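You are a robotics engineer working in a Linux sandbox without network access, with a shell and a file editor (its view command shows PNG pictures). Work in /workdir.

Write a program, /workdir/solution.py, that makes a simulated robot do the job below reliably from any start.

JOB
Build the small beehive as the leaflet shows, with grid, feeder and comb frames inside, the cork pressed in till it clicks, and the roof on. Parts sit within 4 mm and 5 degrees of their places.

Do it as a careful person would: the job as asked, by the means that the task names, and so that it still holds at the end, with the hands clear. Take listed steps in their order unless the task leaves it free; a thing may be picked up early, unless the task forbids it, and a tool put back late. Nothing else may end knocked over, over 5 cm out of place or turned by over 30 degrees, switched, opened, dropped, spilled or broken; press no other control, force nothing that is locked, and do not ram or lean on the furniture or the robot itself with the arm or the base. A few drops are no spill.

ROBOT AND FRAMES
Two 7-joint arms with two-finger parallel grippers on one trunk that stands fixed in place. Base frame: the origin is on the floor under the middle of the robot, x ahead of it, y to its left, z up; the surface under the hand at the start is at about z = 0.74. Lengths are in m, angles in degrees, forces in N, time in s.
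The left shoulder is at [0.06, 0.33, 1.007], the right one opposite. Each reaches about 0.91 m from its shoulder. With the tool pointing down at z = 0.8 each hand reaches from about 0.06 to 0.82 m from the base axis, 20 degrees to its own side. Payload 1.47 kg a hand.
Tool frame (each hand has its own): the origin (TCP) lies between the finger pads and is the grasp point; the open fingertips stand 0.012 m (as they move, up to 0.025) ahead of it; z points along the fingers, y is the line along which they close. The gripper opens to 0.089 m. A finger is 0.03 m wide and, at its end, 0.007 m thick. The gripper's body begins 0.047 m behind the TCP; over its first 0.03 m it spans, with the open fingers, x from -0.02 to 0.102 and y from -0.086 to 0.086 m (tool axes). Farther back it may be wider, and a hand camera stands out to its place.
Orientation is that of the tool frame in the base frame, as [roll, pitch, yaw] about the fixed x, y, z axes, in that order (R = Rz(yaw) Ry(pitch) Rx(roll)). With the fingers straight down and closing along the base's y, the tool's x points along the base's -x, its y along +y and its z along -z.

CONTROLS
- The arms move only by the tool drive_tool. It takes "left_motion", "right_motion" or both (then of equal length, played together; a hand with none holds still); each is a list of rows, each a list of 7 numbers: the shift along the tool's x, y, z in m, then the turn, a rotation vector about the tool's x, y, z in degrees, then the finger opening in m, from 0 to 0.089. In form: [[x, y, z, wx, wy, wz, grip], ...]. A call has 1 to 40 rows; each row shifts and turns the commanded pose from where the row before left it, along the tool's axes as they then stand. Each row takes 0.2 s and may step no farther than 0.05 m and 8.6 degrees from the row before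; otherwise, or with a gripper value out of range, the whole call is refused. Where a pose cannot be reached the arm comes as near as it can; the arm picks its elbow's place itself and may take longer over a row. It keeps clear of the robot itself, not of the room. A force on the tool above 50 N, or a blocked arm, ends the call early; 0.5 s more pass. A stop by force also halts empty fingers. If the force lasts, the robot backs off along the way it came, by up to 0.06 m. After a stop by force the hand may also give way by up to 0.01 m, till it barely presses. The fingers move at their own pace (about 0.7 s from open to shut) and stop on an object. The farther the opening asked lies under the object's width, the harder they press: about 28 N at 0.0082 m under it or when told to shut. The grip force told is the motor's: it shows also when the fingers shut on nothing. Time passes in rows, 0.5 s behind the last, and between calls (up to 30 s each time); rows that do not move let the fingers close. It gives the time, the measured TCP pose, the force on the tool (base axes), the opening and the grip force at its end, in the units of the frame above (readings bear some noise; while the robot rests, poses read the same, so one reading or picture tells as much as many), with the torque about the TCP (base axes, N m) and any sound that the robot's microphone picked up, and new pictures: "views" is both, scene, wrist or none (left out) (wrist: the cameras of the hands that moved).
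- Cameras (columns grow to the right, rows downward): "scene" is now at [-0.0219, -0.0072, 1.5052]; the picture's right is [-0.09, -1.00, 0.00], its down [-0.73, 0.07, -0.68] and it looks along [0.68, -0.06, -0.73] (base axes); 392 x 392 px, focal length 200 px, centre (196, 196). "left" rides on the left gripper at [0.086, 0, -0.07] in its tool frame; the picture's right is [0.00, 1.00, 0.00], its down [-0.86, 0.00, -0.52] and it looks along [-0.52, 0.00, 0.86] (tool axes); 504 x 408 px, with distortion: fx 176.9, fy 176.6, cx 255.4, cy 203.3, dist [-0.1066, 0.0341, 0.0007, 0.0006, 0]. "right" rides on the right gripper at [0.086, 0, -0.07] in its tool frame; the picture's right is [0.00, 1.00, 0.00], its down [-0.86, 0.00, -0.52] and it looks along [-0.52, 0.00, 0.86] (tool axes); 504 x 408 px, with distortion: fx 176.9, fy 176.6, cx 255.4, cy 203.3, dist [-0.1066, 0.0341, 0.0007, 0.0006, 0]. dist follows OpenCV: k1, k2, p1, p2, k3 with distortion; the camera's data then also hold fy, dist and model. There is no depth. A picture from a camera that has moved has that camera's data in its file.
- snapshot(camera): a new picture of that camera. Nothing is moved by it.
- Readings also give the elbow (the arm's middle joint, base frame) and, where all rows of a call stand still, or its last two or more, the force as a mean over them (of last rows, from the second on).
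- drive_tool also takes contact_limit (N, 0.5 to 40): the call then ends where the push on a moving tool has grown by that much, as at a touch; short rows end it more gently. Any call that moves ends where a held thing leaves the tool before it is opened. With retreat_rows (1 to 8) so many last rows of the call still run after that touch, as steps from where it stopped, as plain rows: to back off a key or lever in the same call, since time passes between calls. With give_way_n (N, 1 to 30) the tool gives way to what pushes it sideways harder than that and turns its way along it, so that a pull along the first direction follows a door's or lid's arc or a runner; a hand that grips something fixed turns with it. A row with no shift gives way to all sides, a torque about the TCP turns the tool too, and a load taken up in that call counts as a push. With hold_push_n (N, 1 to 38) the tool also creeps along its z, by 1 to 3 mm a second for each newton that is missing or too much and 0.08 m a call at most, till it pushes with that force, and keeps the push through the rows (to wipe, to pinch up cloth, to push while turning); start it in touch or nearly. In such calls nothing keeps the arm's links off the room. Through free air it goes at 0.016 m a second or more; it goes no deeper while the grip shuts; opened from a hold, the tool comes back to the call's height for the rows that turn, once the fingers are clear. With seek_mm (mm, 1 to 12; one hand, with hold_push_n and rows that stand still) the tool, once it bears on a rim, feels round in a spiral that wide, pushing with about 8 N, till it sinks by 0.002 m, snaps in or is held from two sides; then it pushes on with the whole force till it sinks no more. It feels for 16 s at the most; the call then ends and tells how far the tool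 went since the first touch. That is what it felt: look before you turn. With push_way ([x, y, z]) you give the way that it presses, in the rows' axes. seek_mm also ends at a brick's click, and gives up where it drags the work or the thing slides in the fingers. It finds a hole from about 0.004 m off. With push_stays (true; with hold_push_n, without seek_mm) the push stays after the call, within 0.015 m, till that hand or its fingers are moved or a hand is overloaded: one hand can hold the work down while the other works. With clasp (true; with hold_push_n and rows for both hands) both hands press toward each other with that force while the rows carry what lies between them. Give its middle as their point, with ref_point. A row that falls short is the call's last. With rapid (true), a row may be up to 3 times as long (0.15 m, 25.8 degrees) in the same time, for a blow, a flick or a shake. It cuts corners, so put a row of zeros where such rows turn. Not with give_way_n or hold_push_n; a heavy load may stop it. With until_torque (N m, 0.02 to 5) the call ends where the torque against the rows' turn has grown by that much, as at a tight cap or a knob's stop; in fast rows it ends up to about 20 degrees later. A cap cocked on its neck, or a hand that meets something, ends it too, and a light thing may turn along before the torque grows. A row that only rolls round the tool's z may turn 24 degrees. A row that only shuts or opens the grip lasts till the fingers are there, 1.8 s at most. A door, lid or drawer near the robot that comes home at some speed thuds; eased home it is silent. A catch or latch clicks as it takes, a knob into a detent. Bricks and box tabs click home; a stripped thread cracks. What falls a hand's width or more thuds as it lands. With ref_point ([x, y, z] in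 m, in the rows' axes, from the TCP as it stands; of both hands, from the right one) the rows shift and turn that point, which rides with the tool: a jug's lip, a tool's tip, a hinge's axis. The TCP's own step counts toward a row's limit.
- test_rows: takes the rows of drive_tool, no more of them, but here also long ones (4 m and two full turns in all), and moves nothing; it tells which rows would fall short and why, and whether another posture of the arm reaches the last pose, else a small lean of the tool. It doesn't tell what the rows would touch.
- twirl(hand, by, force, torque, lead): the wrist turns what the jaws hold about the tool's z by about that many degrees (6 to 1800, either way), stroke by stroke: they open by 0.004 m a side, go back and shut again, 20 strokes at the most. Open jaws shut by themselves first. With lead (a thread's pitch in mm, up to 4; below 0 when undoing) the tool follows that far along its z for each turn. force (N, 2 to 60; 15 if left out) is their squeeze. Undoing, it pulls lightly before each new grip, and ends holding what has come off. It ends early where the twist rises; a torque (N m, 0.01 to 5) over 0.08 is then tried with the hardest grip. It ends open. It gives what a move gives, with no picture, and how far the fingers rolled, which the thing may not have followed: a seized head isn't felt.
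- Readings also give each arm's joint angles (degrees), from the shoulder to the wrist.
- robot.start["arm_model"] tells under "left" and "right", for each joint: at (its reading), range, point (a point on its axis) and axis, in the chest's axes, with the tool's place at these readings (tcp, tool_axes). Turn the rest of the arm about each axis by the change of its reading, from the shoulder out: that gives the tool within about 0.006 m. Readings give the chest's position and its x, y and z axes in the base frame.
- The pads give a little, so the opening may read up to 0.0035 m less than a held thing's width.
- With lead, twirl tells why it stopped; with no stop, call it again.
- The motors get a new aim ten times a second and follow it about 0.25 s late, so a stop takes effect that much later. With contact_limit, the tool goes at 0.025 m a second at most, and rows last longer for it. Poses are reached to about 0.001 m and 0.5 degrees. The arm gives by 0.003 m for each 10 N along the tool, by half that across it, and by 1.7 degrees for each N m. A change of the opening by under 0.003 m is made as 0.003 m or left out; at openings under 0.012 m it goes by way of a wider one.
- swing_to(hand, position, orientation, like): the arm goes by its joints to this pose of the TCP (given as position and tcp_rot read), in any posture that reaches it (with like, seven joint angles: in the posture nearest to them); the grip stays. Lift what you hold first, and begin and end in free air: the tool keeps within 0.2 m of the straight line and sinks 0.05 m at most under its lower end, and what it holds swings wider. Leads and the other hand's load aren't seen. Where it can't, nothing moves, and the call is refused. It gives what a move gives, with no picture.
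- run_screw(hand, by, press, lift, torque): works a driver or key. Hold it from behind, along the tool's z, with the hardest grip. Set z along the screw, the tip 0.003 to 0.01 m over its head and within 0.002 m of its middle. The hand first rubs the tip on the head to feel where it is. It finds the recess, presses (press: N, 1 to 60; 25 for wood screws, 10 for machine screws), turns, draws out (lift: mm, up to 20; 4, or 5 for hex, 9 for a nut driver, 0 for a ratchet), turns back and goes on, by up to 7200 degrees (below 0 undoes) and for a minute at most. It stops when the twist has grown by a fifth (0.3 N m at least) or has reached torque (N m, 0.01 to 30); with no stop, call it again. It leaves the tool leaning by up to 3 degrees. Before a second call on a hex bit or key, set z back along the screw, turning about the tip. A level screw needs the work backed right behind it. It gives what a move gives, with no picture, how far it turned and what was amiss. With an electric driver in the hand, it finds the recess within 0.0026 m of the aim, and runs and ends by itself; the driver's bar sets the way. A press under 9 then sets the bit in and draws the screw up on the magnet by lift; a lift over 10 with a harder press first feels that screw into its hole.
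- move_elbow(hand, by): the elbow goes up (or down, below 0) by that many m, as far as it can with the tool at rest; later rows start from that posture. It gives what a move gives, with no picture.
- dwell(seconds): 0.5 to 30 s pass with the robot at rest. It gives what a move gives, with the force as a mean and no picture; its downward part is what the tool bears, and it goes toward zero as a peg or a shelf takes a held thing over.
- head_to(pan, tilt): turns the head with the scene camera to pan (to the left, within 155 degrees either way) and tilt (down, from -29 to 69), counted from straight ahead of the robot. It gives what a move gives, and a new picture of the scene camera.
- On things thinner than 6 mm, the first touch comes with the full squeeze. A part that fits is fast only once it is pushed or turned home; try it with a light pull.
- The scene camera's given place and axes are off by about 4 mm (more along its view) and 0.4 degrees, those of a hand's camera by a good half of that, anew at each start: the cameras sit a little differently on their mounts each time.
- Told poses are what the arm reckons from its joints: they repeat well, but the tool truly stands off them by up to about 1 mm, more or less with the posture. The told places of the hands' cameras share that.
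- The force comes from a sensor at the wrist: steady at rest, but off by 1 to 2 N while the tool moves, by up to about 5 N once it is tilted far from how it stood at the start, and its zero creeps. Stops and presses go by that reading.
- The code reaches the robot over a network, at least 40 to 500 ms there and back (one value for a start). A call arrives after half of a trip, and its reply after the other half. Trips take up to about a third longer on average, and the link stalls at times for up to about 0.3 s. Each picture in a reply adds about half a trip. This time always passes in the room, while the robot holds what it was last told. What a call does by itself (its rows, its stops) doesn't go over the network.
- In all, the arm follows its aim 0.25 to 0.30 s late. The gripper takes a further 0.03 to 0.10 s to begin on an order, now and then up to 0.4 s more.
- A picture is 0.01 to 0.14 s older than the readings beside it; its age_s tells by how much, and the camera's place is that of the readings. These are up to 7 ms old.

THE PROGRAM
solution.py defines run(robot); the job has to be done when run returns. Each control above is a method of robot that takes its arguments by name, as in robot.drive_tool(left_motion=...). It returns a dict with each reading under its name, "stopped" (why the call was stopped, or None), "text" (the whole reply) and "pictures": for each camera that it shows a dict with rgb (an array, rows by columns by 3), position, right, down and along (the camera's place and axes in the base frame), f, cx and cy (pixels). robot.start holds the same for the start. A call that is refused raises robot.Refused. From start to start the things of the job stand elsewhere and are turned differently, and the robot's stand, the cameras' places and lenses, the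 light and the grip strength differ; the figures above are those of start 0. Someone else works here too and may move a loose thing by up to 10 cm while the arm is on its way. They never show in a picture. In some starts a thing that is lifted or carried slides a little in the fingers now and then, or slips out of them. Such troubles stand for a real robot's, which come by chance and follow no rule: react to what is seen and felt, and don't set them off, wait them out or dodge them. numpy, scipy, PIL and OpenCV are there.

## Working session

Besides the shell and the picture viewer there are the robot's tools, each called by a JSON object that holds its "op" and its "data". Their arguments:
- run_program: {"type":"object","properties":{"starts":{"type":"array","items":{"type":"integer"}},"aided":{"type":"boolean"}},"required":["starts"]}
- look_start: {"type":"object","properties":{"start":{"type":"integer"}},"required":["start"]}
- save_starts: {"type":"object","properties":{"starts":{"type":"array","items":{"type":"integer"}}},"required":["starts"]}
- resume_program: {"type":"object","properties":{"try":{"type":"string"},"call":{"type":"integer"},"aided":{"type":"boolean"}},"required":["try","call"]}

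Start 0 reads:
time_s: 0.0
left_position: [0.4048, 0.2239, 1.0685]
left_tcp_rot: [180.0, 0.1, 179.9]
left_force: [0.0, 0.0, 0.0]
left_moment: [0.0, 0.0, 0.0]
left_grip_width: 0.0888
left_grasp_force: 0.1
left_joint angles: [36.8, -24.1, -15.8, 122.8, -6.4, 80.5, -156.8]
left_elbow: [0.01, 0.386, 1.295]
right_position: [0.4346, -0.1608, 1.0596]
right_tcp_rot: [-179.9, 0.1, 179.9]
right_force: [0.0, 0.0, 0.0]
right_moment: [0.0, 0.0, 0.0]
right_grip_width: 0.0888
right_grasp_force: 0.0
right_joint angles: [85.4, -23.1, -50.6, 115.0, -18.0, 80.6, -139.7]
right_elbow: [0.0939, -0.4171, 1.2899]
chest position: [0.0, -0.0001, 1.0072]
chest axes: [[1.0, -0.0002, 0.0], [0.0002, 1.0, 0.0], [0.0, 0.0, 1.0]]
head pan, tilt: [-5.2, 47.1]
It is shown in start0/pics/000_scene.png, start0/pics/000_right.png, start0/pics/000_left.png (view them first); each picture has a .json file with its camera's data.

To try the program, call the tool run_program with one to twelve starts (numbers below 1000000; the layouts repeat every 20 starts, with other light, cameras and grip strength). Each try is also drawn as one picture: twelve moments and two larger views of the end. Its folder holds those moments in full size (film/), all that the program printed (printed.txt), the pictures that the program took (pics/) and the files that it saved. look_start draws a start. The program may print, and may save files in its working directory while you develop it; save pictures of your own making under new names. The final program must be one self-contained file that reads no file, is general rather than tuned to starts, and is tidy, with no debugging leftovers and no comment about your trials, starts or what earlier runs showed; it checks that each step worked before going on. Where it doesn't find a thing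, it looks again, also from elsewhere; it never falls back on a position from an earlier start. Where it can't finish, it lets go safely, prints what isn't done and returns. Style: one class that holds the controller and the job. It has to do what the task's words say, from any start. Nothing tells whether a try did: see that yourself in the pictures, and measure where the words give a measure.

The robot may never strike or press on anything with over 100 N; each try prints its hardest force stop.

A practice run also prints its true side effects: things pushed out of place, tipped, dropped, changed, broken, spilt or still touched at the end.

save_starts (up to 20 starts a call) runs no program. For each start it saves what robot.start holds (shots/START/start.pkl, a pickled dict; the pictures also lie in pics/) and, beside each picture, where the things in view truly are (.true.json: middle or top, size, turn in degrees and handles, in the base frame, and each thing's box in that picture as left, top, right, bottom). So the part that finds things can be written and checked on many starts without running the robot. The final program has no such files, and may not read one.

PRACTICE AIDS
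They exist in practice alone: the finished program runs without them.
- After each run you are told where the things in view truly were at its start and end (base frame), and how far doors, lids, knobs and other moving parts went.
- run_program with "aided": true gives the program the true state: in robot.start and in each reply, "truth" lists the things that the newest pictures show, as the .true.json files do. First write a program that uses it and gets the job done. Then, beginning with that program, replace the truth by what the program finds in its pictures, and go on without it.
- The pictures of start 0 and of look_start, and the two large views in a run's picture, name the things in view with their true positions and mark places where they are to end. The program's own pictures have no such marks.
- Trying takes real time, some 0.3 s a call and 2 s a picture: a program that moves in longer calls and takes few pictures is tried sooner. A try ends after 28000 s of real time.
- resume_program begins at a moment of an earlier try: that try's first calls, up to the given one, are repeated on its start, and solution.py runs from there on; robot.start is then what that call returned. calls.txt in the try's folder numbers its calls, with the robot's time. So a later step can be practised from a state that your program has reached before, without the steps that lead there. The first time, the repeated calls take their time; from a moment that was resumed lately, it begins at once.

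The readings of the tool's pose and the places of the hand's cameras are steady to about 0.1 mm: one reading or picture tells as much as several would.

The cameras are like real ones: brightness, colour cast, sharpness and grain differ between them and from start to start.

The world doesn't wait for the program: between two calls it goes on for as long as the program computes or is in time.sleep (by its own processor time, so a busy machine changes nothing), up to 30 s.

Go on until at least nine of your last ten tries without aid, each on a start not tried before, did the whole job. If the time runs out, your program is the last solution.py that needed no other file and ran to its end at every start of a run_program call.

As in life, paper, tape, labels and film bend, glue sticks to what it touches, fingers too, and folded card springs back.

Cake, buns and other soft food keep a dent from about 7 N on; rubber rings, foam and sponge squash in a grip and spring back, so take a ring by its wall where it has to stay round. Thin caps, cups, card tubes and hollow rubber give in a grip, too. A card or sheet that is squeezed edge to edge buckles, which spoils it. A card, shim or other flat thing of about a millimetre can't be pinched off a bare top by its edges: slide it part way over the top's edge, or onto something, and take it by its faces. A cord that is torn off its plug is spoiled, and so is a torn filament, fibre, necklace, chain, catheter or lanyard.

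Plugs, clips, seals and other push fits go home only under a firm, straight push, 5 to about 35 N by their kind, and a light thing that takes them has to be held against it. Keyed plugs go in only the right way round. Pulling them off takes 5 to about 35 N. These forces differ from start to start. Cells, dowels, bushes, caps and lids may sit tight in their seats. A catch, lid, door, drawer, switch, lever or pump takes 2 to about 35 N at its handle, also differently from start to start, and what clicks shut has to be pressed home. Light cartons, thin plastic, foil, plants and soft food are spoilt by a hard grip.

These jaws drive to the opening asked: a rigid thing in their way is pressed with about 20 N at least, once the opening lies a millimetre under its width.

```bash
cd /workdir && ls -laR . | head -50 && cat start0/pics/*.json; nproc; free -g; python3 -c "import cv2, scipy, numpy; print(cv2.__version__, scipy.__version__, numpy.__version__)"
```

```text
.:
total 16
drwxr-xr-x  4 agent agent 4096 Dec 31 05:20 .
drwxr-xr-x 22 root  root  4096 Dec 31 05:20 ..
drwxr-xr-x  2 agent agent 4096 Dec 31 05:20 pics
drwxr-xr-x  3 agent agent 4096 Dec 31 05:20 start0

./pics:
total 8
drwxr-xr-x 2 agent agent 4096 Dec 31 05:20 .
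drwxr-xr-x 4 agent agent 4096 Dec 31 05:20 ..

./start0:
total 12
drwxr-xr-x 3 agent agent 4096 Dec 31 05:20 .
drwxr-xr-x 4 agent agent 4096 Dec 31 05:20 ..
drwxr-xr-x 2 agent agent 4096 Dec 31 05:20 pics

./start0/pics:
total 804
drwxr-xr-x 2 agent agent   4096 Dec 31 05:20 .
drwxr-xr-x 3 agent agent   4096 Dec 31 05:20 ..
-rw-r--r-- 1 agent agent    274 Jan  1  1970 000_left.json
-rw-r--r-- 1 agent agent 276197 Jan  1  1970 000_left.png
-rw-r--r-- 1 agent agent    275 Jan  1  1970 000_right.json
-rw-r--r-- 1 agent agent 265319 Jan  1  1970 000_right.png
-rw-r--r-- 1 agent agent    201 Jan  1  1970 000_scene.json
-rw-r--r-- 1 agent agent 257665 Jan  1  1970 000_scene.png
{"position": [0.3178, 0.2234, 1.1376], "right": [0.0029, 1.0, 0.0003], "down": [0.8558, -0.0026, 0.5173], "along": [0.5173, -0.0013, -0.8558], "f": 176.9, "cx": 255.4, "cy": 203.3, "fy": 176.6, "dist": [-0.1066, 0.0341, 0.0007, 0.0006, 0], "model": "radial", "age_s": 0.045}{"position": [0.3489, -0.1609, 1.1294], "right": [0.003, 1.0, -0.0015], "down": [0.8558, -0.0017, 0.5173], "along": [0.5173, -0.0028, -0.8558], "f": 176.9, "cx": 255.4, "cy": 203.3, "fy": 176.6, "dist": [-0.1066, 0.0341, 0.0007, 0.0006, 0], "model": "radial", "age_s": 0.038}{"position": [-0.0219, -0.0072, 1.5052], "right": [-0.0903, -0.9959, 0.0], "down": [-0.7294, 0.0662, -0.6808], "along": [0.6781, -0.0615, -0.7324], "f": 199.8, "cx": 196.0, "cy": 196.0, "age_s": 0.028}2
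               total        used        free      shared  buff/cache   available
Mem:               3           0           3           0           0           3
Swap:              0           0           0
4.12.0 1.16.1 2.3.5
```

View /workdir/start0/pics/000_scene.png

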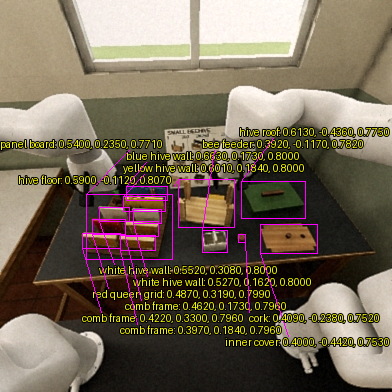

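View /workdir/start0/pics/000_right.png

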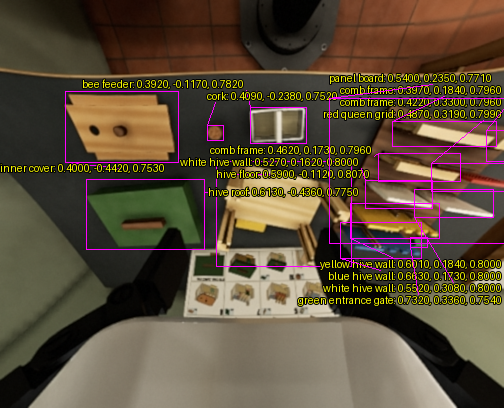

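View /workdir/start0/pics/000_left.png

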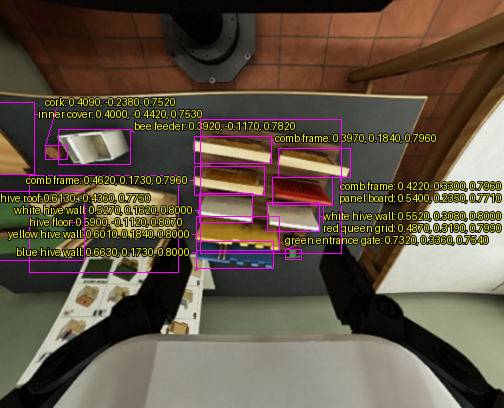

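{"op": "save_starts", "data": {"starts": [0,1,2,3,4,5,6,7,8,9,10,11,12,13,14,15,16,17,18,19]}}

```text
shots/0: start.pkl, pics/000_scene.true.json, pics/000_right.true.json, pics/000_left.true.json
shots/1: start.pkl, pics/000_scene.true.json, pics/000_right.true.json, pics/000_left.true.json
shots/2: start.pkl, pics/000_scene.true.json, pics/000_right.true.json, pics/000_left.true.json
shots/3: start.pkl, pics/000_scene.true.json, pics/000_right.true.json, pics/000_left.true.json
shots/4: start.pkl, pics/000_scene.true.json, pics/000_right.true.json, pics/000_left.true.json
shots/5: start.pkl, pics/000_scene.true.json, pics/000_right.true.json, pics/000_left.true.json
shots/6: start.pkl, pics/000_scene.true.json, pics/000_right.true.json, pics/000_left.true.json
shots/7: start.pkl, pics/000_scene.true.json, pics/000_right.true.json, pics/000_left.true.json
shots/8: start.pkl, pics/000_scene.true.json, pics/000_right.true.json, pics/000_left.true.json
shots/9: start.pkl, pics/000_scene.true.json, pics/000_right.true.json, pics/000_left.true.json
shots/10: start.pkl, pics/000_scene.true.json, pics/000_right.true.json, pics/000_left.true.json
shots/11: start.pkl, pics/000_scene.true.json, pics/000_right.true.json, pics/000_left.true.json
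shots/12: start.pkl, pics/000_scene.true.json, pics/000_right.true.json, pics/000_left.true.json
shots/13: start.pkl, pics/000_scene.true.json, pics/000_right.true.json, pics/000_left.true.json
shots/14: start.pkl, pics/000_scene.true.json, pics/000_right.true.json, pics/000_left.true.json
shots/15: start.pkl, pics/000_scene.true.json, pics/000_right.true.json, pics/000_left.true.json
shots/16: start.pkl, pics/000_scene.true.json, pics/000_right.true.json, pics/000_left.true.json
shots/17: start.pkl, pics/000_scene.true.json, pics/000_right.true.json, pics/000_left.true.json
shots/18: start.pkl, pics/000_scene.true.json, pics/000_right.true.json, pics/000_left.true.json
shots/19: start.pkl, pics/000_scene.true.json, pics/000_right.true.json, pics/000_left.true.json
```

{"op": "look_start", "data": {"start": 1}}

```text
time_s: 0.0
left_position: [0.416, 0.2012, 1.0203]
left_tcp_rot: [-179.9, -0.1, -179.9]
left_force: [0.0, 0.0, 0.0]
left_moment: [0.0, 0.0, 0.0]
left_grip_width: 0.0887
left_grasp_force: 0.1
left_joint angles: [38.2, -20.0, -16.0, 127.4, -5.5, 72.1, -155.1]
left_elbow: [0.027, 0.3739, 1.2999]
right_position: [0.4253, -0.1827, 1.0701]
right_tcp_rot: [-179.8, 0.0, -180.0]
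right_force: [0.0, 0.0, 0.0]
right_moment: [0.0, 0.0, 0.0]
right_grip_width: 0.0887
right_grasp_force: 0.1
right_joint angles: [82.8, -27.5, -48.0, 116.1, -20.4, 83.6, -139.3]
right_elbow: [0.086, -0.4378, 1.2829]
chest position: [0.0001, -0.0002, 1.0072]
chest axes: [[1.0, -0.0002, 0.0], [0.0002, 1.0, 0.0], [0.0, 0.0, 1.0]]
head pan, tilt: [-1.8, 54.9]
pictures: runs/002_start1/pics/000_scene.png, runs/002_start1/pics/000_right.png, runs/002_start1/pics/000_left.png
```

```bash
cd /workdir && ls shots/0 shots/0/pics; cat shots/0/pics/000_scene.true.json; echo; cat shots/0/pics/000_right.true.json; echo; python3 -c "
import pickle
d=pickle.load(open('shots/0/start.pkl','rb'))
for k,v in d.items():
    if k=='pictures':
        for c,p in v.items(): print(c,{a:(b if a!='rgb' else b.shape) for a,b in p.items()})
    else: print(k,':',v)
"
```

```text
shots/0:
pics
start.pkl

shots/0/pics:
000_left.json
000_left.png
000_left.true.json
000_right.json
000_right.png
000_right.true.json
000_scene.json
000_scene.png
000_scene.true.json
{"time_s": 0.0, "things": [{"name": "hive floor", "centre": [0.59, -0.112, 0.807], "size": [0.23, 0.18, 0.135], "yaw": 76.0, "tilt": 0, "foot_top_z": [0.74, 0.875], "box": [178, 179, 234, 227]}, {"name": "yellow hive wall", "centre": [0.601, 0.184, 0.8], "size": [0.189, 0.02, 0.09], "yaw": -100.0, "tilt": 0, "foot_top_z": [0.755, 0.845], "box": [123, 196, 165, 211]}, {"name": "blue hive wall", "centre": [0.663, 0.173, 0.8], "size": [0.189, 0.013, 0.09], "yaw": -100.0, "tilt": 0, "foot_top_z": [0.755, 0.845], "box": [126, 186, 167, 200]}, {"name": "white hive wall", "centre": [0.552, 0.308, 0.8], "size": [0.11, 0.008, 0.09], "yaw": -100.0, "tilt": 0, "foot_top_z": [0.755, 0.845], "box": [99, 207, 129, 221]}, {"name": "white hive wall", "centre":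 [0.527, 0.162, 0.8], "size": [0.11, 0.008, 0.09], "yaw": -100.0, "tilt": 0, "foot_top_z": [0.755, 0.845], "box": [133, 209, 161, 223]}, {"name": "red queen grid", "centre": [0.487, 0.319, 0.799], "size": [0.114, 0.006, 0.089], "yaw": -100.0, "tilt": 0, "foot_top_z": [0.755, 0.844], "box": [92, 219, 125, 234]}, {"name": "comb frame", "centre": [0.462, 0.173, 0.796], "size": [0.132, 0.016, 0.082], "yaw": -100.0, "tilt": 0, "foot_top_z": [0.755, 0.837], "box": [125, 221, 158, 236]}, {"name": "comb frame", "centre": [0.422, 0.33, 0.796], "size": [0.132, 0.016, 0.082], "yaw": -100.0, "tilt": 0, "foot_top_z": [0.755, 0.837], "box": [82, 233, 120, 248]}, {"name": "comb frame", "centre": [0.397, 0.184, 0.796], "size": [0.132, 0.016, 0.082], "yaw": -100.0, "tilt": 0, "foot_top_z": [0.755, 0.837], "box": [120, 235, 155, 250]}, {"name": "green entrance gate", "centre": [0.732, 0.336, 0.754], "size": [0.044, 0.024, 0.066], "yaw": -83.0, "tilt": 50, "foot_top_z": [0.724, 0.785]}, {"name": "bee feeder", "centre": [0.392, -0.117, 0.782], "size": [0.054, 0.094, 0.084], "yaw": -176.0, "tilt": 0, "foot_top_z": [0.74, 0.824], "box": [202, 230, 227, 252]}, {"name": "inner cover", "centre": [0.4, -0.442, 0.753], "size": [0.212, 0.132, 0.026], "yaw": -92.0, "tilt": 0, "foot_top_z": [0.74, 0.766], "box": [260, 224, 317, 253]}, {"name": "hive roof", "centre": [0.613, -0.436, 0.775], "size": [0.25, 0.17, 0.07], "yaw": -85.0, "tilt": 0, "foot_top_z": [0.74, 0.81], "box": [241, 181, 305, 218]}, {"name": "cork", "centre": [0.409, -0.238, 0.752], "size": [0.029, 0.029, 0.024], "yaw": 71.0, "tilt": 0, "foot_top_z": [0.74, 0.764], "box": [238, 234, 245, 242]}, {"name": "panel board", "centre": [0.54, 0.235, 0.771], "size": [0.3, 0.33, 0.063], "yaw": -100.0, "tilt": 0, "foot_top_z": [0.74, 0.803], "box":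 [86, 194, 172, 259]}]}
{"time_s": 0.0, "things": [{"name": "hive floor", "centre": [0.59, -0.112, 0.807], "size": [0.23, 0.18, 0.135], "yaw": 76.0, "tilt": 0, "foot_top_z": [0.74, 0.875], "box": [216, 161, 351, 266]}, {"name": "yellow hive wall", "centre": [0.601, 0.184, 0.8], "size": [0.189, 0.02, 0.09], "yaw": -100.0, "tilt": 0, "foot_top_z": [0.755, 0.845], "box": [350, 203, 439, 238]}, {"name": "blue hive wall", "centre": [0.663, 0.173, 0.8], "size": [0.189, 0.013, 0.09], "yaw": -100.0, "tilt": 0, "foot_top_z": [0.755, 0.845], "box": [340, 222, 421, 258]}, {"name": "white hive wall", "centre": [0.552, 0.308, 0.8], "size": [0.11, 0.008, 0.09], "yaw": -100.0, "tilt": 0, "foot_top_z": [0.755, 0.845], "box": [414, 189, 493, 217]}, {"name": "white hive wall", "centre": [0.527, 0.162, 0.8], "size": [0.11, 0.008, 0.09], "yaw": -100.0, "tilt": 0, "foot_top_z": [0.755, 0.845], "box": [365, 180, 432, 208]}, {"name": "red queen grid", "centre": [0.487, 0.319, 0.799], "size": [0.114, 0.006, 0.089], "yaw": -100.0, "tilt": 0, "foot_top_z": [0.755, 0.844], "box": [431, 163, 536, 191]}, {"name": "comb frame", "centre": [0.462, 0.173, 0.796], "size": [0.132, 0.016, 0.082], "yaw": -100.0, "tilt": 0, "foot_top_z": [0.755, 0.837], "box": [378, 153, 460, 181]}, {"name": "comb frame", "centre": [0.422, 0.33, 0.796], "size": [0.132, 0.016, 0.082], "yaw": -100.0, "tilt": 0, "foot_top_z": [0.755, 0.837], "box": [486, 130, 595, 161]}, {"name": "comb frame", "centre": [0.397, 0.184, 0.796], "size": [0.132, 0.016, 0.082], "yaw": -100.0, "tilt": 0, "foot_top_z": [0.755, 0.837], "box": [392, 121, 496, 146]}, {"name": "green entrance gate", "centre": [0.732, 0.336, 0.754], "size": [0.044, 0.024, 0.066], "yaw": -83.0, "tilt": 50, "foot_top_z": [0.724, 0.785], "box": [410, 237, 427, 247]}, {"name":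 "bee feeder", "centre": [0.392, -0.117, 0.782], "size": [0.054, 0.094, 0.084], "yaw": -176.0, "tilt": 0, "foot_top_z": [0.74, 0.824], "box": [250, 107, 306, 143]}, {"name": "inner cover", "centre": [0.4, -0.442, 0.753], "size": [0.212, 0.132, 0.026], "yaw": -92.0, "tilt": 0, "foot_top_z": [0.74, 0.766], "box": [65, 91, 178, 162]}, {"name": "hive roof", "centre": [0.613, -0.436, 0.775], "size": [0.25, 0.17, 0.07], "yaw": -85.0, "tilt": 0, "foot_top_z": [0.74, 0.81], "box": [86, 179, 204, 249]}, {"name": "cork", "centre": [0.409, -0.238, 0.752], "size": [0.029, 0.029, 0.024], "yaw": 71.0, "tilt": 0, "foot_top_z": [0.74, 0.764], "box": [207, 125, 223, 140]}, {"name": "panel board", "centre": [0.54, 0.235, 0.771], "size": [0.3, 0.33, 0.063], "yaw": -100.0, "tilt": 0, "foot_top_z": [0.74, 0.803], "box": [329, 98, 535, 243]}]}
stopped : None
text : time_s: 0.0
left_position: [0.4048, 0.2239, 1.0685]
left_tcp_rot: [180.0, 0.1, 179.9]
left_force: [0.0, 0.0, 0.0]
left_moment: [0.0, 0.0, 0.0]
left_grip_width: 0.0888
left_grasp_force: 0.1
left_joint angles: [36.8, -24.1, -15.8, 122.8, -6.4, 80.5, -156.8]
left_elbow: [0.01, 0.386, 1.295]
right_position: [0.4346, -0.1608, 1.0596]
right_tcp_rot: [-179.9, 0.1, 179.9]
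right_force: [0.0, 0.0, 0.0]
right_moment: [0.0, 0.0, 0.0]
right_grip_width: 0.0888
right_grasp_force: 0.0
right_joint angles: [85.4, -23.1, -50.6, 115.0, -18.0, 80.6, -139.7]
right_elbow: [0.0939, -0.4171, 1.2899]
chest position: [0.0, -0.0001, 1.0072]
chest axes: [[1.0, -0.0002, 0.0], [0.0002, 1.0, 0.0], [0.0, 0.0, 1.0]]
head pan, tilt: [-5.2, 47.1]
time_s : 0.0
left_position : [0.4048, 0.2239, 1.0685]
left_tcp_rot : [180.0, 0.1, 179.9]
left_force : [0.0, 0.0, 0.0]
left_moment : [0.0, 0.0, 0.0]
left_grip_width : 0.0888
left_grasp_force : 0.1
left_joint angles : [36.8, -24.1, -15.8, 122.8, -6.4, 80.5, -156.8]
left_elbow : [0.01, 0.386, 1.295]
right_position : [0.4346, -0.1608, 1.0596]
right_tcp_rot : [-179.9, 0.1, 179.9]
right_force : [0.0, 0.0, 0.0]
right_moment : [0.0, 0.0, 0.0]
right_grip_width : 0.0888
right_grasp_force : 0.0
right_joint angles : [85.4, -23.1, -50.6, 115.0, -18.0, 80.6, -139.7]
right_elbow : [0.0939, -0.4171, 1.2899]
chest position : [0.0, -0.0001, 1.0072]
chest axes : [[1.0, -0.0002, 0.0], [0.0002, 1.0, 0.0], [0.0, 0.0, 1.0]]
head pan, tilt : [-5.2, 47.1]
scene {'position': array([-0.0219, -0.0072,  1.5052]), 'right': array([-0.0903, -0.9959,  0.    ]), 'down': array([-0.7294,  0.0662, -0.6808]), 'along': array([ 0.6781, -0.0615, -0.7324]), 'f': 199.8, 'cx': 196.0, 'cy': 196.0, 'age_s': 0.028, 'rgb': (392, 392, 3)}
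right {'position': array([ 0.3489, -0.1609,  1.1294]), 'right': array([ 0.003 ,  1.    , -0.0015]), 'down': array([ 0.8558, -0.0017,  0.5173]), 'along': array([ 0.5173, -0.0028, -0.8558]), 'f': 176.9, 'cx': 255.4, 'cy': 203.3, 'fy': 176.6, 'dist': array([-0.1066,  0.0341,  0.0007,  0.0006,  0.    ]), 'model': 'radial', 'age_s': 0.038, 'rgb': (408, 504, 3)}
left {'position': array([0.3178, 0.2234, 1.1376]), 'right': array([2.9e-03, 1.0e+00, 3.0e-04]), 'down': array([ 0.8558, -0.0026,  0.5173]), 'along': array([ 0.5173, -0.0013, -0.8558]), 'f': 176.9, 'cx': 255.4, 'cy': 203.3, 'fy': 176.6, 'dist': array([-0.1066,  0.0341,  0.0007,  0.0006,  0.    ]), 'model': 'radial', 'age_s': 0.045, 'rgb': (408, 504, 3)}
arm_model : {'left': {'at': [36.75, -24.13, -15.75, 122.78, -6.45, 80.53, -156.75], 'range': [[-175.0, 175.0], [-116.0, 118.0], [-175.0, 175.0], [-3.0, 181.0], [-175.0, 175.0], [-95.0, 178.0], [-175.0, 175.0]], 'point': [[0.06, 0.33, 0.0], [0.06, 0.33, 0.0], [-0.036, 0.4017, 0.2674], [0.0095, 0.3855, 0.2881], [0.3347, 0.2544, 0.3081], [0.3347, 0.2544, 0.3081], [0.4045, 0.2242, 0.2112]], 'axis': [[0.0, 0.0, -1.0], [0.5984, 0.8012, 0.0], [0.3276, -0.2447, -0.9126], [0.3774, 0.9194, -0.111], [-0.9056, 0.3915, 0.1633], [0.3968, 0.9179, -0.0002], [-0.001, 0.0006, 1.0]], 'slides': [False, False, False, False, False, False, False], 'tcp': [0.4047, 0.2241, 0.0614], 'tool_axes': [[-1.0, 0.0023, -0.001], [0.0023, 1.0, -0.0006], [0.001, -0.0006, -1.0]]}, 'right': {'at': [85.39, -23.07, -50.57, 115.01, -18.01, 80.63, -139.65], 'range': [[-175.0, 175.0], [-116.0, 118.0], [-175.0, 175.0], [-3.0, 181.0], [-175.0, 175.0], [-95.0, 178.0], [-175.0, 175.0]], 'point': [[0.06, -0.33, 0.0], [0.06, -0.33, 0.0], [0.0508, -0.4445, 0.2696], [0.0937, -0.4171, 0.2826], [0.3763, -0.2094, 0.2994], [0.3763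, -0.2094, 0.2994], [0.4344, -0.1606, 0.2024]], 'axis': [[0.0, 0.0, 1.0], [-0.9968, 0.0804, 0.0], [-0.0315, -0.3906, 0.92], [-0.576, 0.7594, 0.3027], [0.7536, 0.6367, -0.1634], [-0.6457, 0.7636, -0.0024], [0.0011, -0.0023, -1.0]], 'slides': [False, False, False, False, False, False, False], 'tcp': [0.4346, -0.1609, 0.0526], 'tool_axes': [[-1.0, 0.0022, -0.0011], [0.0022, 1.0, -0.0023], [0.0011, -0.0023, -1.0]]}}
```

View /workdir/runs/002_start1/pics/000_scene.png

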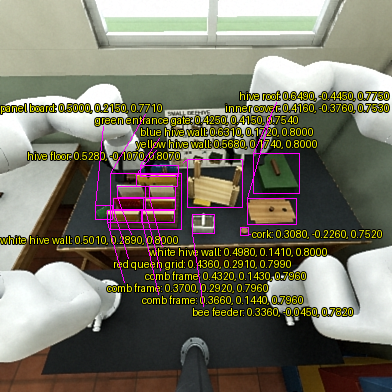

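```bash
cd /workdir && mkdir -p dev view && cat > dev/lay.py <<'E'
import json,glob
for s in range(20):
    T={}
    seen=set()
    for c in ['scene','right','left']:
        for t in json.load(open(f'shots/{s}/pics/000_{c}.true.json'))['things']:
            k=(t['name'],tuple(t['centre']))
            if k in seen: continue
            seen.add(k); T.setdefault(t['name'],[]).append(t)
    print(s, ' | '.join(f"{n.split()[0][:3]+n.split()[-1][:3]} "+';'.join(f"{t['centre'][0]:.2f},{t['centre'][1]:.2f},{t['yaw']:.0f}" for t in v) for n,v in T.items()))
E
python3 dev/lay.py; python3 - <<'E'
import pickle,numpy as np,cv2
ims=[]
for s in range(20):
    d=pickle.load(open(f'/workdir/shots/{s}/start.pkl','rb'))
    im=d['pictures']['scene']['rgb'][90:290,50:350]
    ims.append(cv2.resize(im,None,fx=1.5,fy=1.5,interpolation=cv2.INTER_CUBIC))
g=np.vstack([np.hstack(ims[i*4:i*4+4]) for i in range(5)])
cv2.imwrite('/workdir/view/all.png',g[...,::-1])
E
```

```text
0 hivflo 0.59,-0.11,76 | yelwal 0.60,0.18,-100 | bluwal 0.66,0.17,-100 | whiwal 0.55,0.31,-100;0.53,0.16,-100 | redgri 0.49,0.32,-100 | comfra 0.46,0.17,-100;0.42,0.33,-100;0.40,0.18,-100 | gregat 0.73,0.34,-83 | beefee 0.39,-0.12,-176 | inncov 0.40,-0.44,-92 | hivroo 0.61,-0.44,-85 | corcor 0.41,-0.24,71 | panboa 0.54,0.23,-100
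1 hivflo 0.53,-0.11,-106 | yelwal 0.57,0.17,-91 | bluwal 0.63,0.17,-91 | whiwal 0.50,0.29,-91;0.50,0.14,-91 | redgri 0.44,0.29,-91 | comfra 0.43,0.14,-91;0.37,0.29,-91;0.37,0.14,-91 | gregat 0.42,0.41,-149 | beefee 0.34,-0.04,177 | inncov 0.42,-0.38,-89 | hivroo 0.65,-0.45,-179 | corcor 0.31,-0.23,-160 | panboa 0.50,0.21,-91
2 hivflo 0.71,-0.08,-94 | yelwal 0.72,0.19,-94 | bluwal 0.79,0.18,-94 | whiwal 0.66,0.31,-94;0.65,0.16,-94 | redgri 0.60,0.31,-94 | comfra 0.59,0.16,-94;0.53,0.32,-94;0.52,0.17,-94 | gregat 0.47,0.22,-4 | beefee 0.53,-0.12,140 | inncov 0.51,-0.42,-91 | hivroo 0.70,-0.41,-102 | corcor 0.47,-0.26,20
3 hivflo 0.50,-0.20,-89 | yelwal 0.56,0.06,-89 | bluwal 0.62,0.06,-89 | whiwal 0.49,0.17,-89;0.49,0.02,-89 | redgri 0.42,0.17,-89 | comfra 0.43,0.02,-89;0.36,0.17,-89;0.36,0.02,-89 | gregat 0.66,0.20,163 | beefee 0.33,-0.25,-67 | inncov 0.32,-0.52,-92 | hivroo 0.56,-0.49,-112 | corcor 0.64,-0.26,176 | panboa 0.49,0.10,-89
4 hivflo 0.59,-0.09,-4 | yelwal 0.68,0.17,-88 | bluwal 0.74,0.17,-88 | whiwal 0.61,0.28,-88;0.61,0.14,-88 | redgri 0.54,0.28,-88 | comfra 0.55,0.13,-88;0.48,0.28,-88;0.48,0.13,-88 | beefee 0.39,-0.19,161 | inncov 0.45,-0.39,-86 | hivroo 0.70,-0.44,175 | corcor 0.74,-0.17,167 | panboa 0.61,0.21,-88
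5 hivflo 0.52,-0.21,-74 | yelwal 0.53,0.09,-92 | bluwal 0.59,0.09,-92 | whiwal 0.47,0.20,-92;0.46,0.06,-92 | redgri 0.40,0.21,-92 | comfra 0.39,0.06,-92;0.33,0.21,-92;0.33,0.06,-92 | gregat 0.58,0.33,-71 | beefee 0.33,-0.10,-82 | inncov 0.35,-0.55,-80 | hivroo 0.58,-0.53,84 | corcor 0.33,-0.31,-129 | panboa 0.46,0.13,-92
6 hivflo 0.54,-0.06,-88 | yelwal 0.52,0.19,-91 | bluwal 0.59,0.19,-91 | whiwal 0.46,0.31,-91;0.45,0.16,-91 | redgri 0.39,0.31,-91 | comfra 0.39,0.16,-91;0.32,0.31,-91;0.32,0.16,-91 | gregat 0.61,0.44,-167 | beefee 0.33,-0.02,15 | inncov 0.41,-0.36,-71 | hivroo 0.69,-0.38,178 | corcor 0.39,-0.18,-20 | panboa 0.45,0.23,-91 | lealea 0.78,-0.04,-90
7 hivflo 0.54,-0.22,167 | yelwal 0.54,0.04,-102 | bluwal 0.60,0.02,-102 | whiwal 0.50,0.16,-102;0.47,0.02,-102 | redgri 0.43,0.17,-102 | comfra 0.40,0.03,-102;0.37,0.19,-102;0.34,0.04,-102 | gregat 0.66,0.19,-15 | beefee 0.34,-0.20,-20 | inncov 0.34,-0.47,-92 | hivroo 0.56,-0.51,-80 | corcor 0.32,-0.30,65 | panboa 0.48,0.09,-102
8 hivflo 0.64,-0.15,104 | yelwal 0.63,0.14,-86 | bluwal 0.69,0.14,-86 | whiwal 0.55,0.25,-86;0.56,0.10,-86 | redgri 0.48,0.24,-86 | comfra 0.49,0.10,-86;0.42,0.24,-86;0.43,0.09,-86 | gregat 0.65,0.40,-66 | beefee 0.45,-0.05,-120 | inncov 0.47,-0.44,93 | hivroo 0.70,-0.43,-172 | corcor 0.41,-0.17,-138 | panboa 0.56,0.17,-86
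9 hivflo 0.51,-0.04,-98 | yelwal 0.55,0.25,-100 | bluwal 0.61,0.24,-100 | whiwal 0.50,0.37,-100;0.48,0.23,-100 | redgri 0.44,0.39,-100 | comfra 0.41,0.24,-100;0.37,0.40,-100;0.35,0.25,-100 | gregat 0.69,0.35,152 | beefee 0.34,-0.07,-7 | inncov 0.39,-0.36,-70 | hivroo 0.59,-0.38,92 | corcor 0.67,-0.02,84 | panboa 0.49,0.30,-100
10 hivflo 0.57,-0.02,-101 | yelwal 0.55,0.30,-75 | bluwal 0.61,0.32,-75 | whiwal 0.46,0.40,-75;0.49,0.25,-75 | redgri 0.39,0.38,-75 | comfra 0.43,0.23,-75;0.33,0.36,-75;0.37,0.22,-76 | gregat 0.32,0.20,105 | beefee 0.37,-0.09,-140 | inncov 0.38,-0.27,-89 | hivroo 0.56,-0.33,-89 | corcor 0.34,0.09,122 | panboa 0.48,0.32,-75
11 hivflo 0.65,-0.11,84 | yelwal 0.63,0.18,-84 | bluwal 0.69,0.18,-84 | whiwal 0.55,0.28,-84;0.57,0.13,-84 | redgri 0.48,0.28,-84 | comfra 0.50,0.13,-84;0.42,0.27,-84;0.43,0.12,-84 | gregat 0.73,0.06,-69 | beefee 0.47,-0.07,13 | inncov 0.44,-0.43,-90 | hivroo 0.73,-0.46,22 | corcor 0.50,-0.18,110 | panboa 0.56,0.21,-84
12 hivflo 0.64,-0.12,162 | yelwal 0.65,0.22,-80 | bluwal 0.72,0.23,-80 | whiwal 0.56,0.32,-80;0.59,0.17,-80 | redgri 0.50,0.31,-80 | comfra 0.53,0.16,-80;0.43,0.29,-80;0.46,0.15,-80 | gregat 0.65,0.44,74 | beefee 0.44,-0.03,16 | inncov 0.45,-0.42,-87 | hivroo 0.68,-0.46,171 | corcor 0.43,-0.18,28 | panboa 0.58,0.25,-80
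13 hivflo 0.60,-0.10,-90 | yelwal 0.67,0.22,-82 | bluwal 0.73,0.23,-82 | whiwal 0.58,0.32,-82;0.60,0.18,-82 | redgri 0.52,0.31,-82 | comfra 0.54,0.17,-82;0.45,0.30,-82;0.47,0.16,-82 | gregat 0.68,0.42,104 | beefee 0.43,-0.15,2 | inncov 0.45,-0.42,-97 | hivroo 0.66,-0.45,-83 | corcor 0.76,-0.20,58
14 hivflo 0.64,-0.12,-97 | yelwal 0.63,0.16,-90 | bluwal 0.70,0.16,-90 | whiwal 0.56,0.27,-90;0.56,0.13,-90 | redgri 0.50,0.27,-90 | comfra 0.50,0.13,-90;0.43,0.27,-90;0.43,0.13,-90 | gregat 0.53,0.40,7 | beefee 0.41,-0.19,67 | inncov 0.46,-0.39,-102 | hivroo 0.66,-0.40,-91 | corcor 0.50,-0.09,-148 | panboa 0.56,0.20,-90
15 hivflo 0.54,-0.12,88 | yelwal 0.53,0.16,-90 | bluwal 0.60,0.16,-90 | whiwal 0.47,0.27,-90;0.47,0.13,-90 | redgri 0.40,0.27,-90 | comfra 0.40,0.13,-90;0.33,0.27,-90;0.33,0.13,-90 | gregat 0.52,0.39,-147 | beefee 0.32,-0.17,166 | inncov 0.35,-0.46,-98 | hivroo 0.55,-0.43,-85 | corcor 0.39,-0.09,-73 | panboa 0.47,0.20,-90
16 hivflo 0.52,-0.06,73 | yelwal 0.54,0.20,-89 | bluwal 0.61,0.20,-89 | whiwal 0.47,0.32,-89;0.47,0.17,-89 | redgri 0.41,0.32,-89 | comfra 0.41,0.17,-89;0.34,0.32,-89;0.34,0.17,-89 | gregat 0.40,0.43,173 | beefee 0.32,-0.13,-110 | inncov 0.35,-0.40,-96 | hivroo 0.55,-0.38,-98 | corcor 0.33,-0.25,132 | panboa 0.47,0.24,-89 | lealea 0.81,-0.14,-84
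17 hivflo 0.52,-0.13,-98 | yelwal 0.54,0.15,-90 | bluwal 0.61,0.15,-90 | whiwal 0.47,0.27,-90;0.47,0.12,-90 | redgri 0.41,0.27,-90 | comfra 0.41,0.12,-90;0.34,0.27,-90;0.34,0.12,-90 | gregat 0.63,0.34,30 | beefee 0.30,-0.04,8 | inncov 0.38,-0.40,-86 | hivroo 0.63,-0.46,4 | corcor 0.38,-0.23,-173 | panboa 0.47,0.19,-90
18 hivflo 0.58,-0.16,82 | yelwal 0.58,0.11,-90 | bluwal 0.65,0.11,-90 | whiwal 0.52,0.22,-90;0.52,0.08,-90 | redgri 0.45,0.22,-90 | comfra 0.45,0.08,-90;0.38,0.22,-90;0.38,0.08,-90 | gregat 0.65,0.34,-127 | beefee 0.33,-0.10,-177 | inncov 0.40,-0.37,-90 | hivroo 0.62,-0.45,-95 | corcor 0.43,-0.19,92 | panboa 0.52,0.15,-90
19 hivflo 0.48,-0.03,-91 | yelwal 0.52,0.22,-93 | bluwal 0.58,0.22,-93 | whiwal 0.46,0.34,-93;0.45,0.19,-93 | redgri 0.39,0.34,-93 | comfra 0.38,0.19,-93;0.32,0.34,-93;0.32,0.20,-93 | beefee 0.30,-0.17,73 | inncov 0.35,-0.37,-100 | hivroo 0.57,-0.43,-84 | corcor 0.24,0.11,133 | panboa 0.45,0.26,-93 | lealea 0.75,-0.05,-91
```

View /workdir/view/all.png

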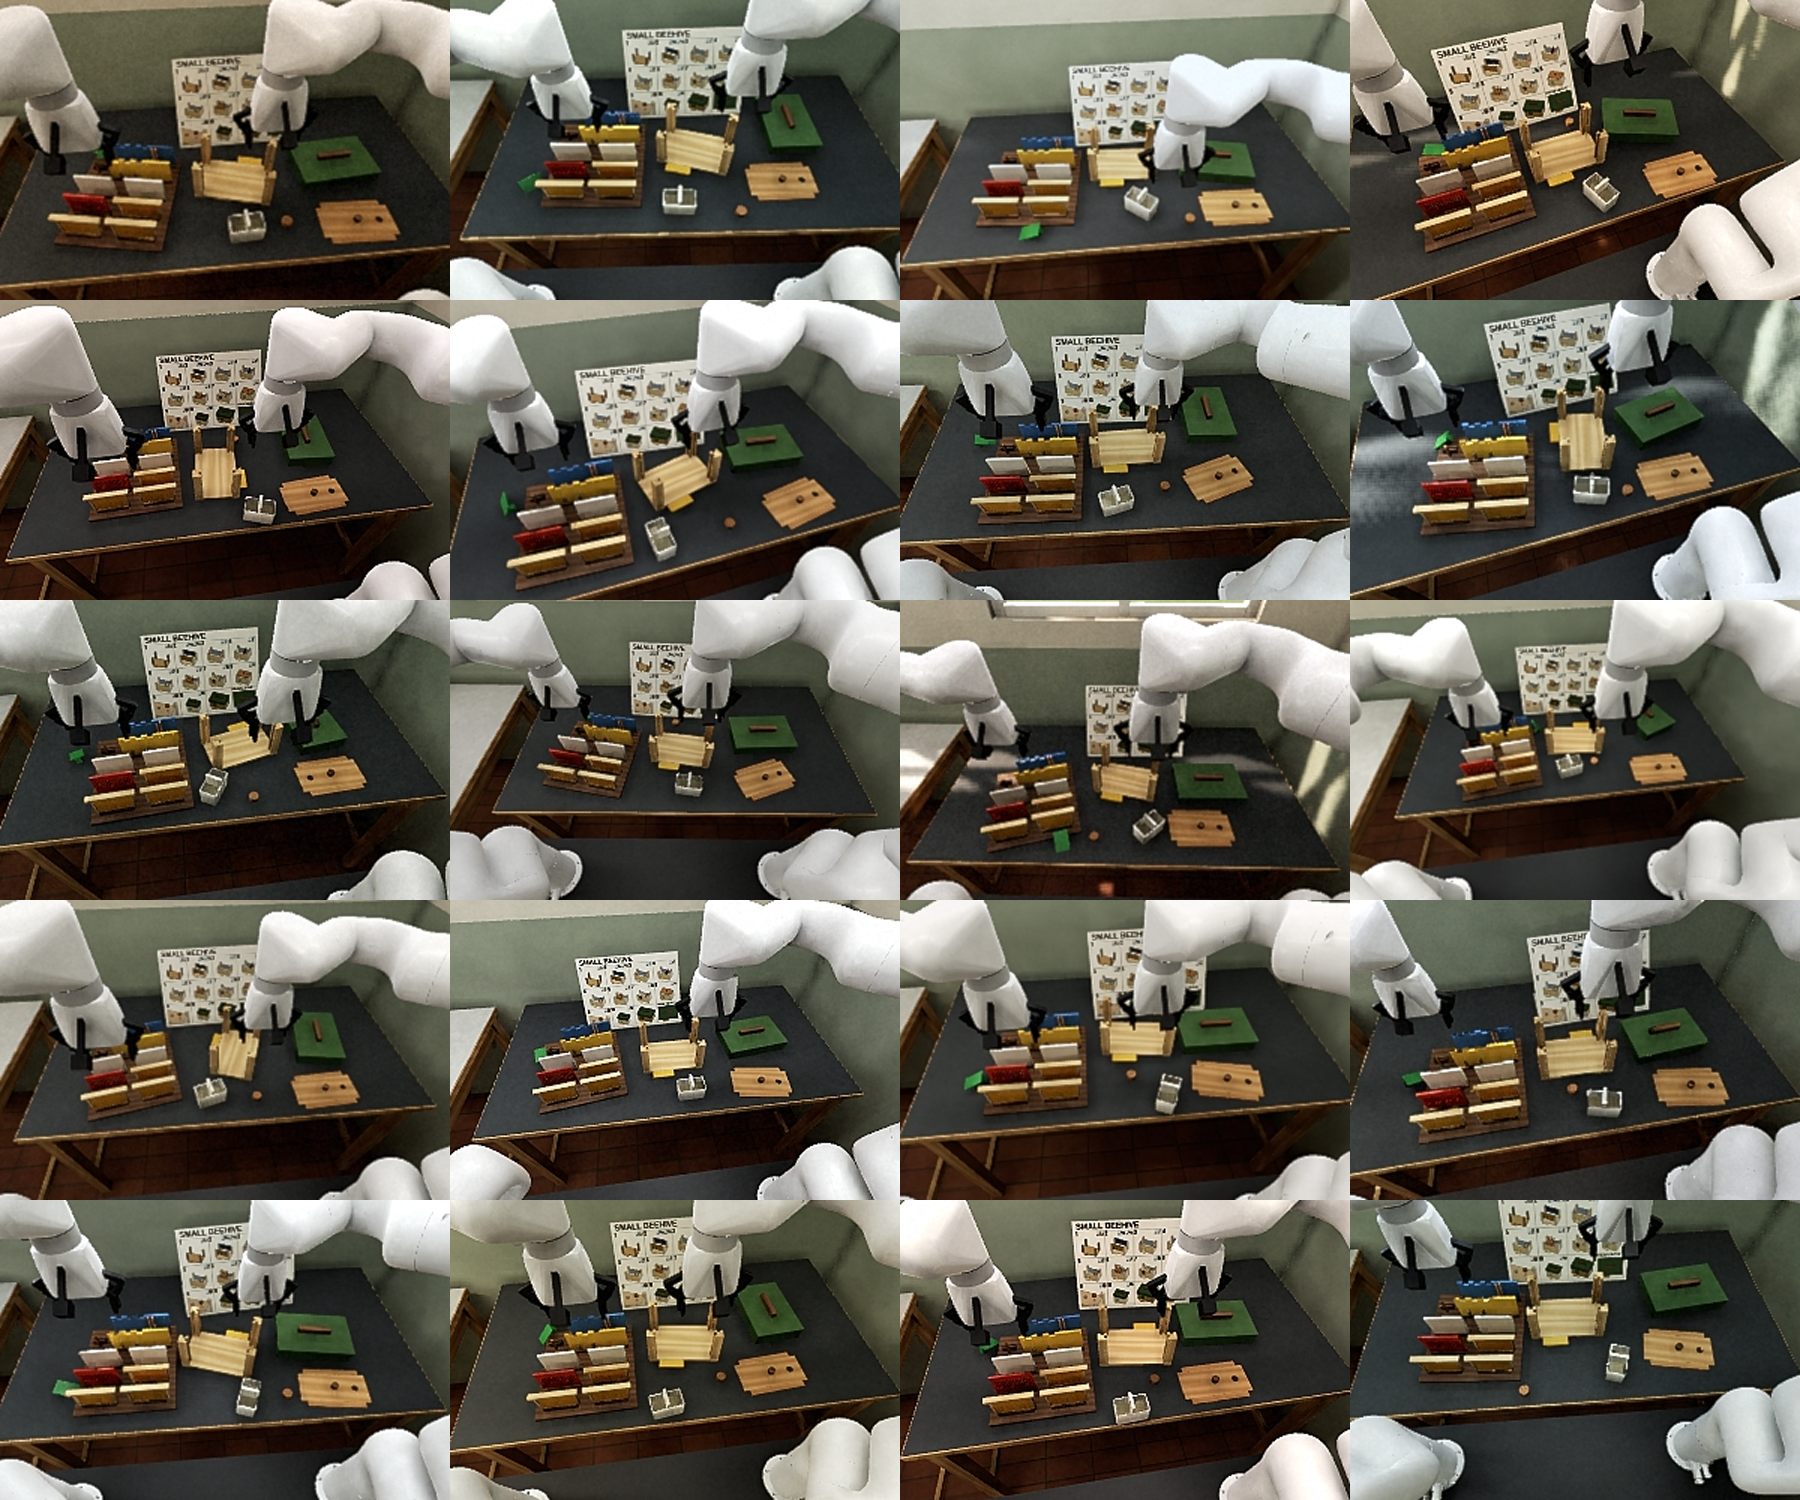

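```bash
cd /workdir && python3 - <<'E'
import json
for s in [6,16,19]:
    for c in ['scene','right','left']:
        for t in json.load(open(f'shots/{s}/pics/000_{c}.true.json'))['things']:
            if 'leaf' in t['name'] or (s==6 and c=='scene'): print(s,c,t)
E
cat > dev/base.py <<'E'
import numpy as np, pickle, cv2
from scipy.spatial.transform import Rotation as Rot
CAM_P=np.array([0.086,0,-0.07])
CAM_R=np.array([[0,1,0],[-0.8563,0,-0.5165],[-0.5165,0,0.8563]]).T
def unit(v): v=np.asarray(v,float); return v/np.linalg.norm(v)
def down(yaw):
    return Rot.from_euler('z',yaw,degrees=True).as_matrix()@np.diag([-1.,1,-1])
def cam_pose(eye,target,right):
    a=unit(np.array(target)-np.array(eye)); r=np.array(right,float); r=unit(r-a*(r@a)); d=np.cross(a,r)
    R=np.column_stack([r,d,a])@CAM_R.T
    return np.array(eye)-R@CAM_P,R
class Dev:
    def __init__(s,robot):
        s.r=robot; s.last=robot.start; s.n=0
        s.cmd={h:s.pose(h) for h in('left','right')}
        s.grip={h:min(0.089,s.last[h+'_grip_width']) for h in('left','right')}
        s.pics=[]
    def pose(s,h):
        return np.array(s.last[h+'_position']),Rot.from_euler('xyz',s.last[h+'_tcp_rot'],degrees=True).as_matrix()
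    def rows(s,h,p,R,g=None,step=0.04,ang=8):
        p0,R0=s.cmd[h]
        rv=Rot.from_matrix(R0.T@R).as_rotvec()
        n=max(1,int(np.ceil(max(np.linalg.norm(p-p0)/step,np.degrees(np.linalg.norm(rv))/ang))))
        if g is not None: s.grip[h]=g
        out=[]
        for i in range(n):
            Ri=R0@Rot.from_rotvec(rv*i/n).as_matrix()
            out.append([float(x) for x in [*(Ri.T@(p-p0)/n),*np.degrees(rv/n),s.grip[h]]])
        s.cmd[h]=(np.array(p,float),R)
        return out
    def go(s,h,p,R=None,g=None,step=0.04,ang=8,**k):
        if R is None: R=s.cmd[h][1]
        p=np.array(p,float)
        rows=s.rows(h,p,R,g,step,ang)
        for i in range(0,len(rows),40):
            s.last=s.r.drive_tool(**{h+'_motion':rows[i:i+40]},**k)
            if s.last['stopped']: break
        q,Q=s.pose(h)
        e=np.degrees(Rot.from_matrix(Q@R.T).as_rotvec())
        print(h,'t',s.last['time_s'],'at',q,'err',np.round((q-p)*1000,1),np.round(e,1),'F',s.last[h+'_force'],'w',s.last[h+'_grip_width'],s.last['stopped'],s.last[h+'_joint angles'])
        if s.last['stopped'] or np.linalg.norm(q-p)>0.004: print(s.last['text']); s.cmd[h]=(q,Q)
        return s.last
    def snap(s,c,tag=''):
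        r=s.r.snapshot(camera=c); p=r['pictures'][c]; p['truth']=r.get('truth'); p['tag']=tag; p['cam']=c
        if c!='scene': p['tool']=s.pose(c); p['w']=s.last[c+'_grip_width']
        s.pics.append(p); return p
    def look(s,h,eye,target,right,tag=''):
        s.go(h,*cam_pose(eye,target,right)); return s.snap(h,tag)
    def save(s):
        pickle.dump(s.pics,open('pics.pkl','wb'))
E
cat > dev/e1.py <<'E'
def run(robot):
    d=Dev(robot)
    print(robot.start.get('truth'))
    d.go('left',[0.3,0.4,1.1])
    d.go('right',[0.45,-0.06,1.1],g=0.089)
    d.look('right',[0.55,-0.04,1.02],[0.78,-0.04,0.93],[0,1,0])
    for z,ez in ((0.98,1.02),(0.92,0.98),(0.86,0.95)):
        for y in (0.05,-0.04,-0.13):
            d.look('right',[0.62,y,ez],[0.78,y,z],[0,1,0])
    d.snap('scene')
    d.save()
E
cat dev/base.py dev/e1.py > solution.py
```

```text
6 scene {'name': 'hive floor', 'centre': [0.539, -0.063, 0.807], 'size': [0.23, 0.18, 0.135], 'yaw': -88.0, 'tilt': 0, 'foot_top_z': [0.74, 0.875], 'box': [175, 160, 227, 206]}
6 scene {'name': 'yellow hive wall', 'centre': [0.523, 0.192, 0.8], 'size': [0.189, 0.02, 0.09], 'yaw': -91.0, 'tilt': 0, 'foot_top_z': [0.755, 0.845], 'box': [127, 181, 169, 195]}
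6 scene {'name': 'blue hive wall', 'centre': [0.586, 0.191, 0.8], 'size': [0.189, 0.013, 0.09], 'yaw': -91.0, 'tilt': 0, 'foot_top_z': [0.755, 0.845], 'box': [129, 172, 170, 184]}
6 scene {'name': 'white hive wall', 'centre': [0.455, 0.306, 0.8], 'size': [0.11, 0.008, 0.09], 'yaw': -91.0, 'tilt': 0, 'foot_top_z': [0.755, 0.845], 'box': [107, 195, 137, 206]}
6 scene {'name': 'white hive wall', 'centre': [0.454, 0.158, 0.8], 'size': [0.11, 0.008, 0.09], 'yaw': -91.0, 'tilt': 0, 'foot_top_z': [0.755, 0.845], 'box': [141, 194, 168, 205]}
6 scene {'name': 'red queen grid', 'centre': [0.389, 0.307, 0.799], 'size': [0.114, 0.006, 0.089], 'yaw': -91.0, 'tilt': 0, 'foot_top_z': [0.755, 0.844], 'box': [103, 207, 136, 218]}
6 scene {'name': 'comb frame', 'centre': [0.388, 0.159, 0.796], 'size': [0.132, 0.016, 0.082], 'yaw': -91.0, 'tilt': 0, 'foot_top_z': [0.755, 0.837], 'box': [136, 206, 167, 218]}
6 scene {'name': 'comb frame', 'centre': [0.323, 0.308, 0.796], 'size': [0.132, 0.016, 0.082], 'yaw': -91.0, 'tilt': 0, 'foot_top_z': [0.755, 0.837], 'box': [97, 221, 133, 233]}
6 scene {'name': 'comb frame', 'centre': [0.322, 0.16, 0.796], 'size': [0.132, 0.016, 0.082], 'yaw': -91.0, 'tilt': 0, 'foot_top_z': [0.755, 0.837], 'box': [134, 219, 167, 231]}
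6 scene {'name': 'green entrance gate', 'centre': [0.608, 0.437, 0.745], 'size': [0.044, 0.024, 0.066], 'yaw': -167.0, 'tilt': 66, 'foot_top_z': [0.721, 0.769], 'box': [100, 180, 114, 187]}
6 scene {'name': 'bee feeder', 'centre': [0.333, -0.021, 0.782], 'size': [0.054, 0.094, 0.084], 'yaw': 15.0, 'tilt': 0, 'foot_top_z': [0.74, 0.824], 'box': [182, 213, 206, 234]}
6 scene {'name': 'inner cover', 'centre': [0.414, -0.36, 0.753], 'size': [0.212, 0.132, 0.026], 'yaw': -71.0, 'tilt': 0, 'foot_top_z': [0.74, 0.766], 'box': [238, 193, 285, 226]}
6 scene {'name': 'hive roof', 'centre': [0.687, -0.375, 0.775], 'size': [0.25, 0.17, 0.07], 'yaw': 178.0, 'tilt': 0, 'foot_top_z': [0.74, 0.81], 'box': [236, 148, 275, 185]}
6 scene {'name': 'cork', 'centre': [0.385, -0.178, 0.752], 'size': [0.029, 0.029, 0.024], 'yaw': -20.0, 'tilt': 0, 'foot_top_z': [0.74, 0.764], 'box': [223, 211, 230, 218]}
6 scene {'name': 'panel board', 'centre': [0.454, 0.232, 0.771], 'size': [0.3, 0.33, 0.063], 'yaw': -91.0, 'tilt': 0, 'foot_top_z': [0.74, 0.803], 'box': [102, 179, 173, 240]}
6 scene {'name': 'leaflet', 'centre': [0.778, -0.041, 0.873], 'size': [0.42, 0.193, 0.265], 'yaw': -90.0, 'tilt': 0, 'foot_top_z': [0.74, 1.005], 'box': [151, 113, 231, 172]}
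6 right {'name': 'leaflet', 'centre': [0.778, -0.041, 0.873], 'size': [0.42, 0.193, 0.265], 'yaw': -90.0, 'tilt': 0, 'foot_top_z': [0.74, 1.005], 'box': [195, 237, 378, 331]}
6 left {'name': 'leaflet', 'centre': [0.778, -0.041, 0.873], 'size': [0.42, 0.193, 0.265], 'yaw': -90.0, 'tilt': 0, 'foot_top_z': [0.74, 1.005], 'box': [112, 242, 254, 335]}
16 scene {'name': 'leaflet', 'centre': [0.808, -0.144, 0.873], 'size': [0.42, 0.193, 0.265], 'yaw': -84.0, 'tilt': 0, 'foot_top_z': [0.74, 1.005], 'box': [167, 105, 246, 168]}
16 right {'name': 'leaflet', 'centre': [0.808, -0.144, 0.873], 'size': [0.42, 0.193, 0.265], 'yaw': -84.0, 'tilt': 0, 'foot_top_z': [0.74, 1.005], 'box': [167, 241, 348, 319]}
16 left {'name': 'leaflet', 'centre': [0.808, -0.144, 0.873], 'size': [0.42, 0.193, 0.265], 'yaw': -84.0, 'tilt': 0, 'foot_top_z': [0.74, 1.005], 'box': [27, 234, 217, 366]}
19 scene {'name': 'leaflet', 'centre': [0.754, -0.049, 0.873], 'size': [0.42, 0.193, 0.265], 'yaw': -91.0, 'tilt': 0, 'foot_top_z': [0.74, 1.005], 'box': [147, 78, 235, 146]}
19 right {'name': 'leaflet', 'centre': [0.754, -0.049, 0.873], 'size': [0.42, 0.193, 0.265], 'yaw': -91.0, 'tilt': 0, 'foot_top_z': [0.74, 1.005], 'box': [199, 223, 381, 333]}
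19 left {'name': 'leaflet', 'centre': [0.754, -0.049, 0.873], 'size': [0.42, 0.193, 0.265], 'yaw': -91.0, 'tilt': 0, 'foot_top_z': [0.74, 1.005], 'box': [28, 233, 235, 368]}
```

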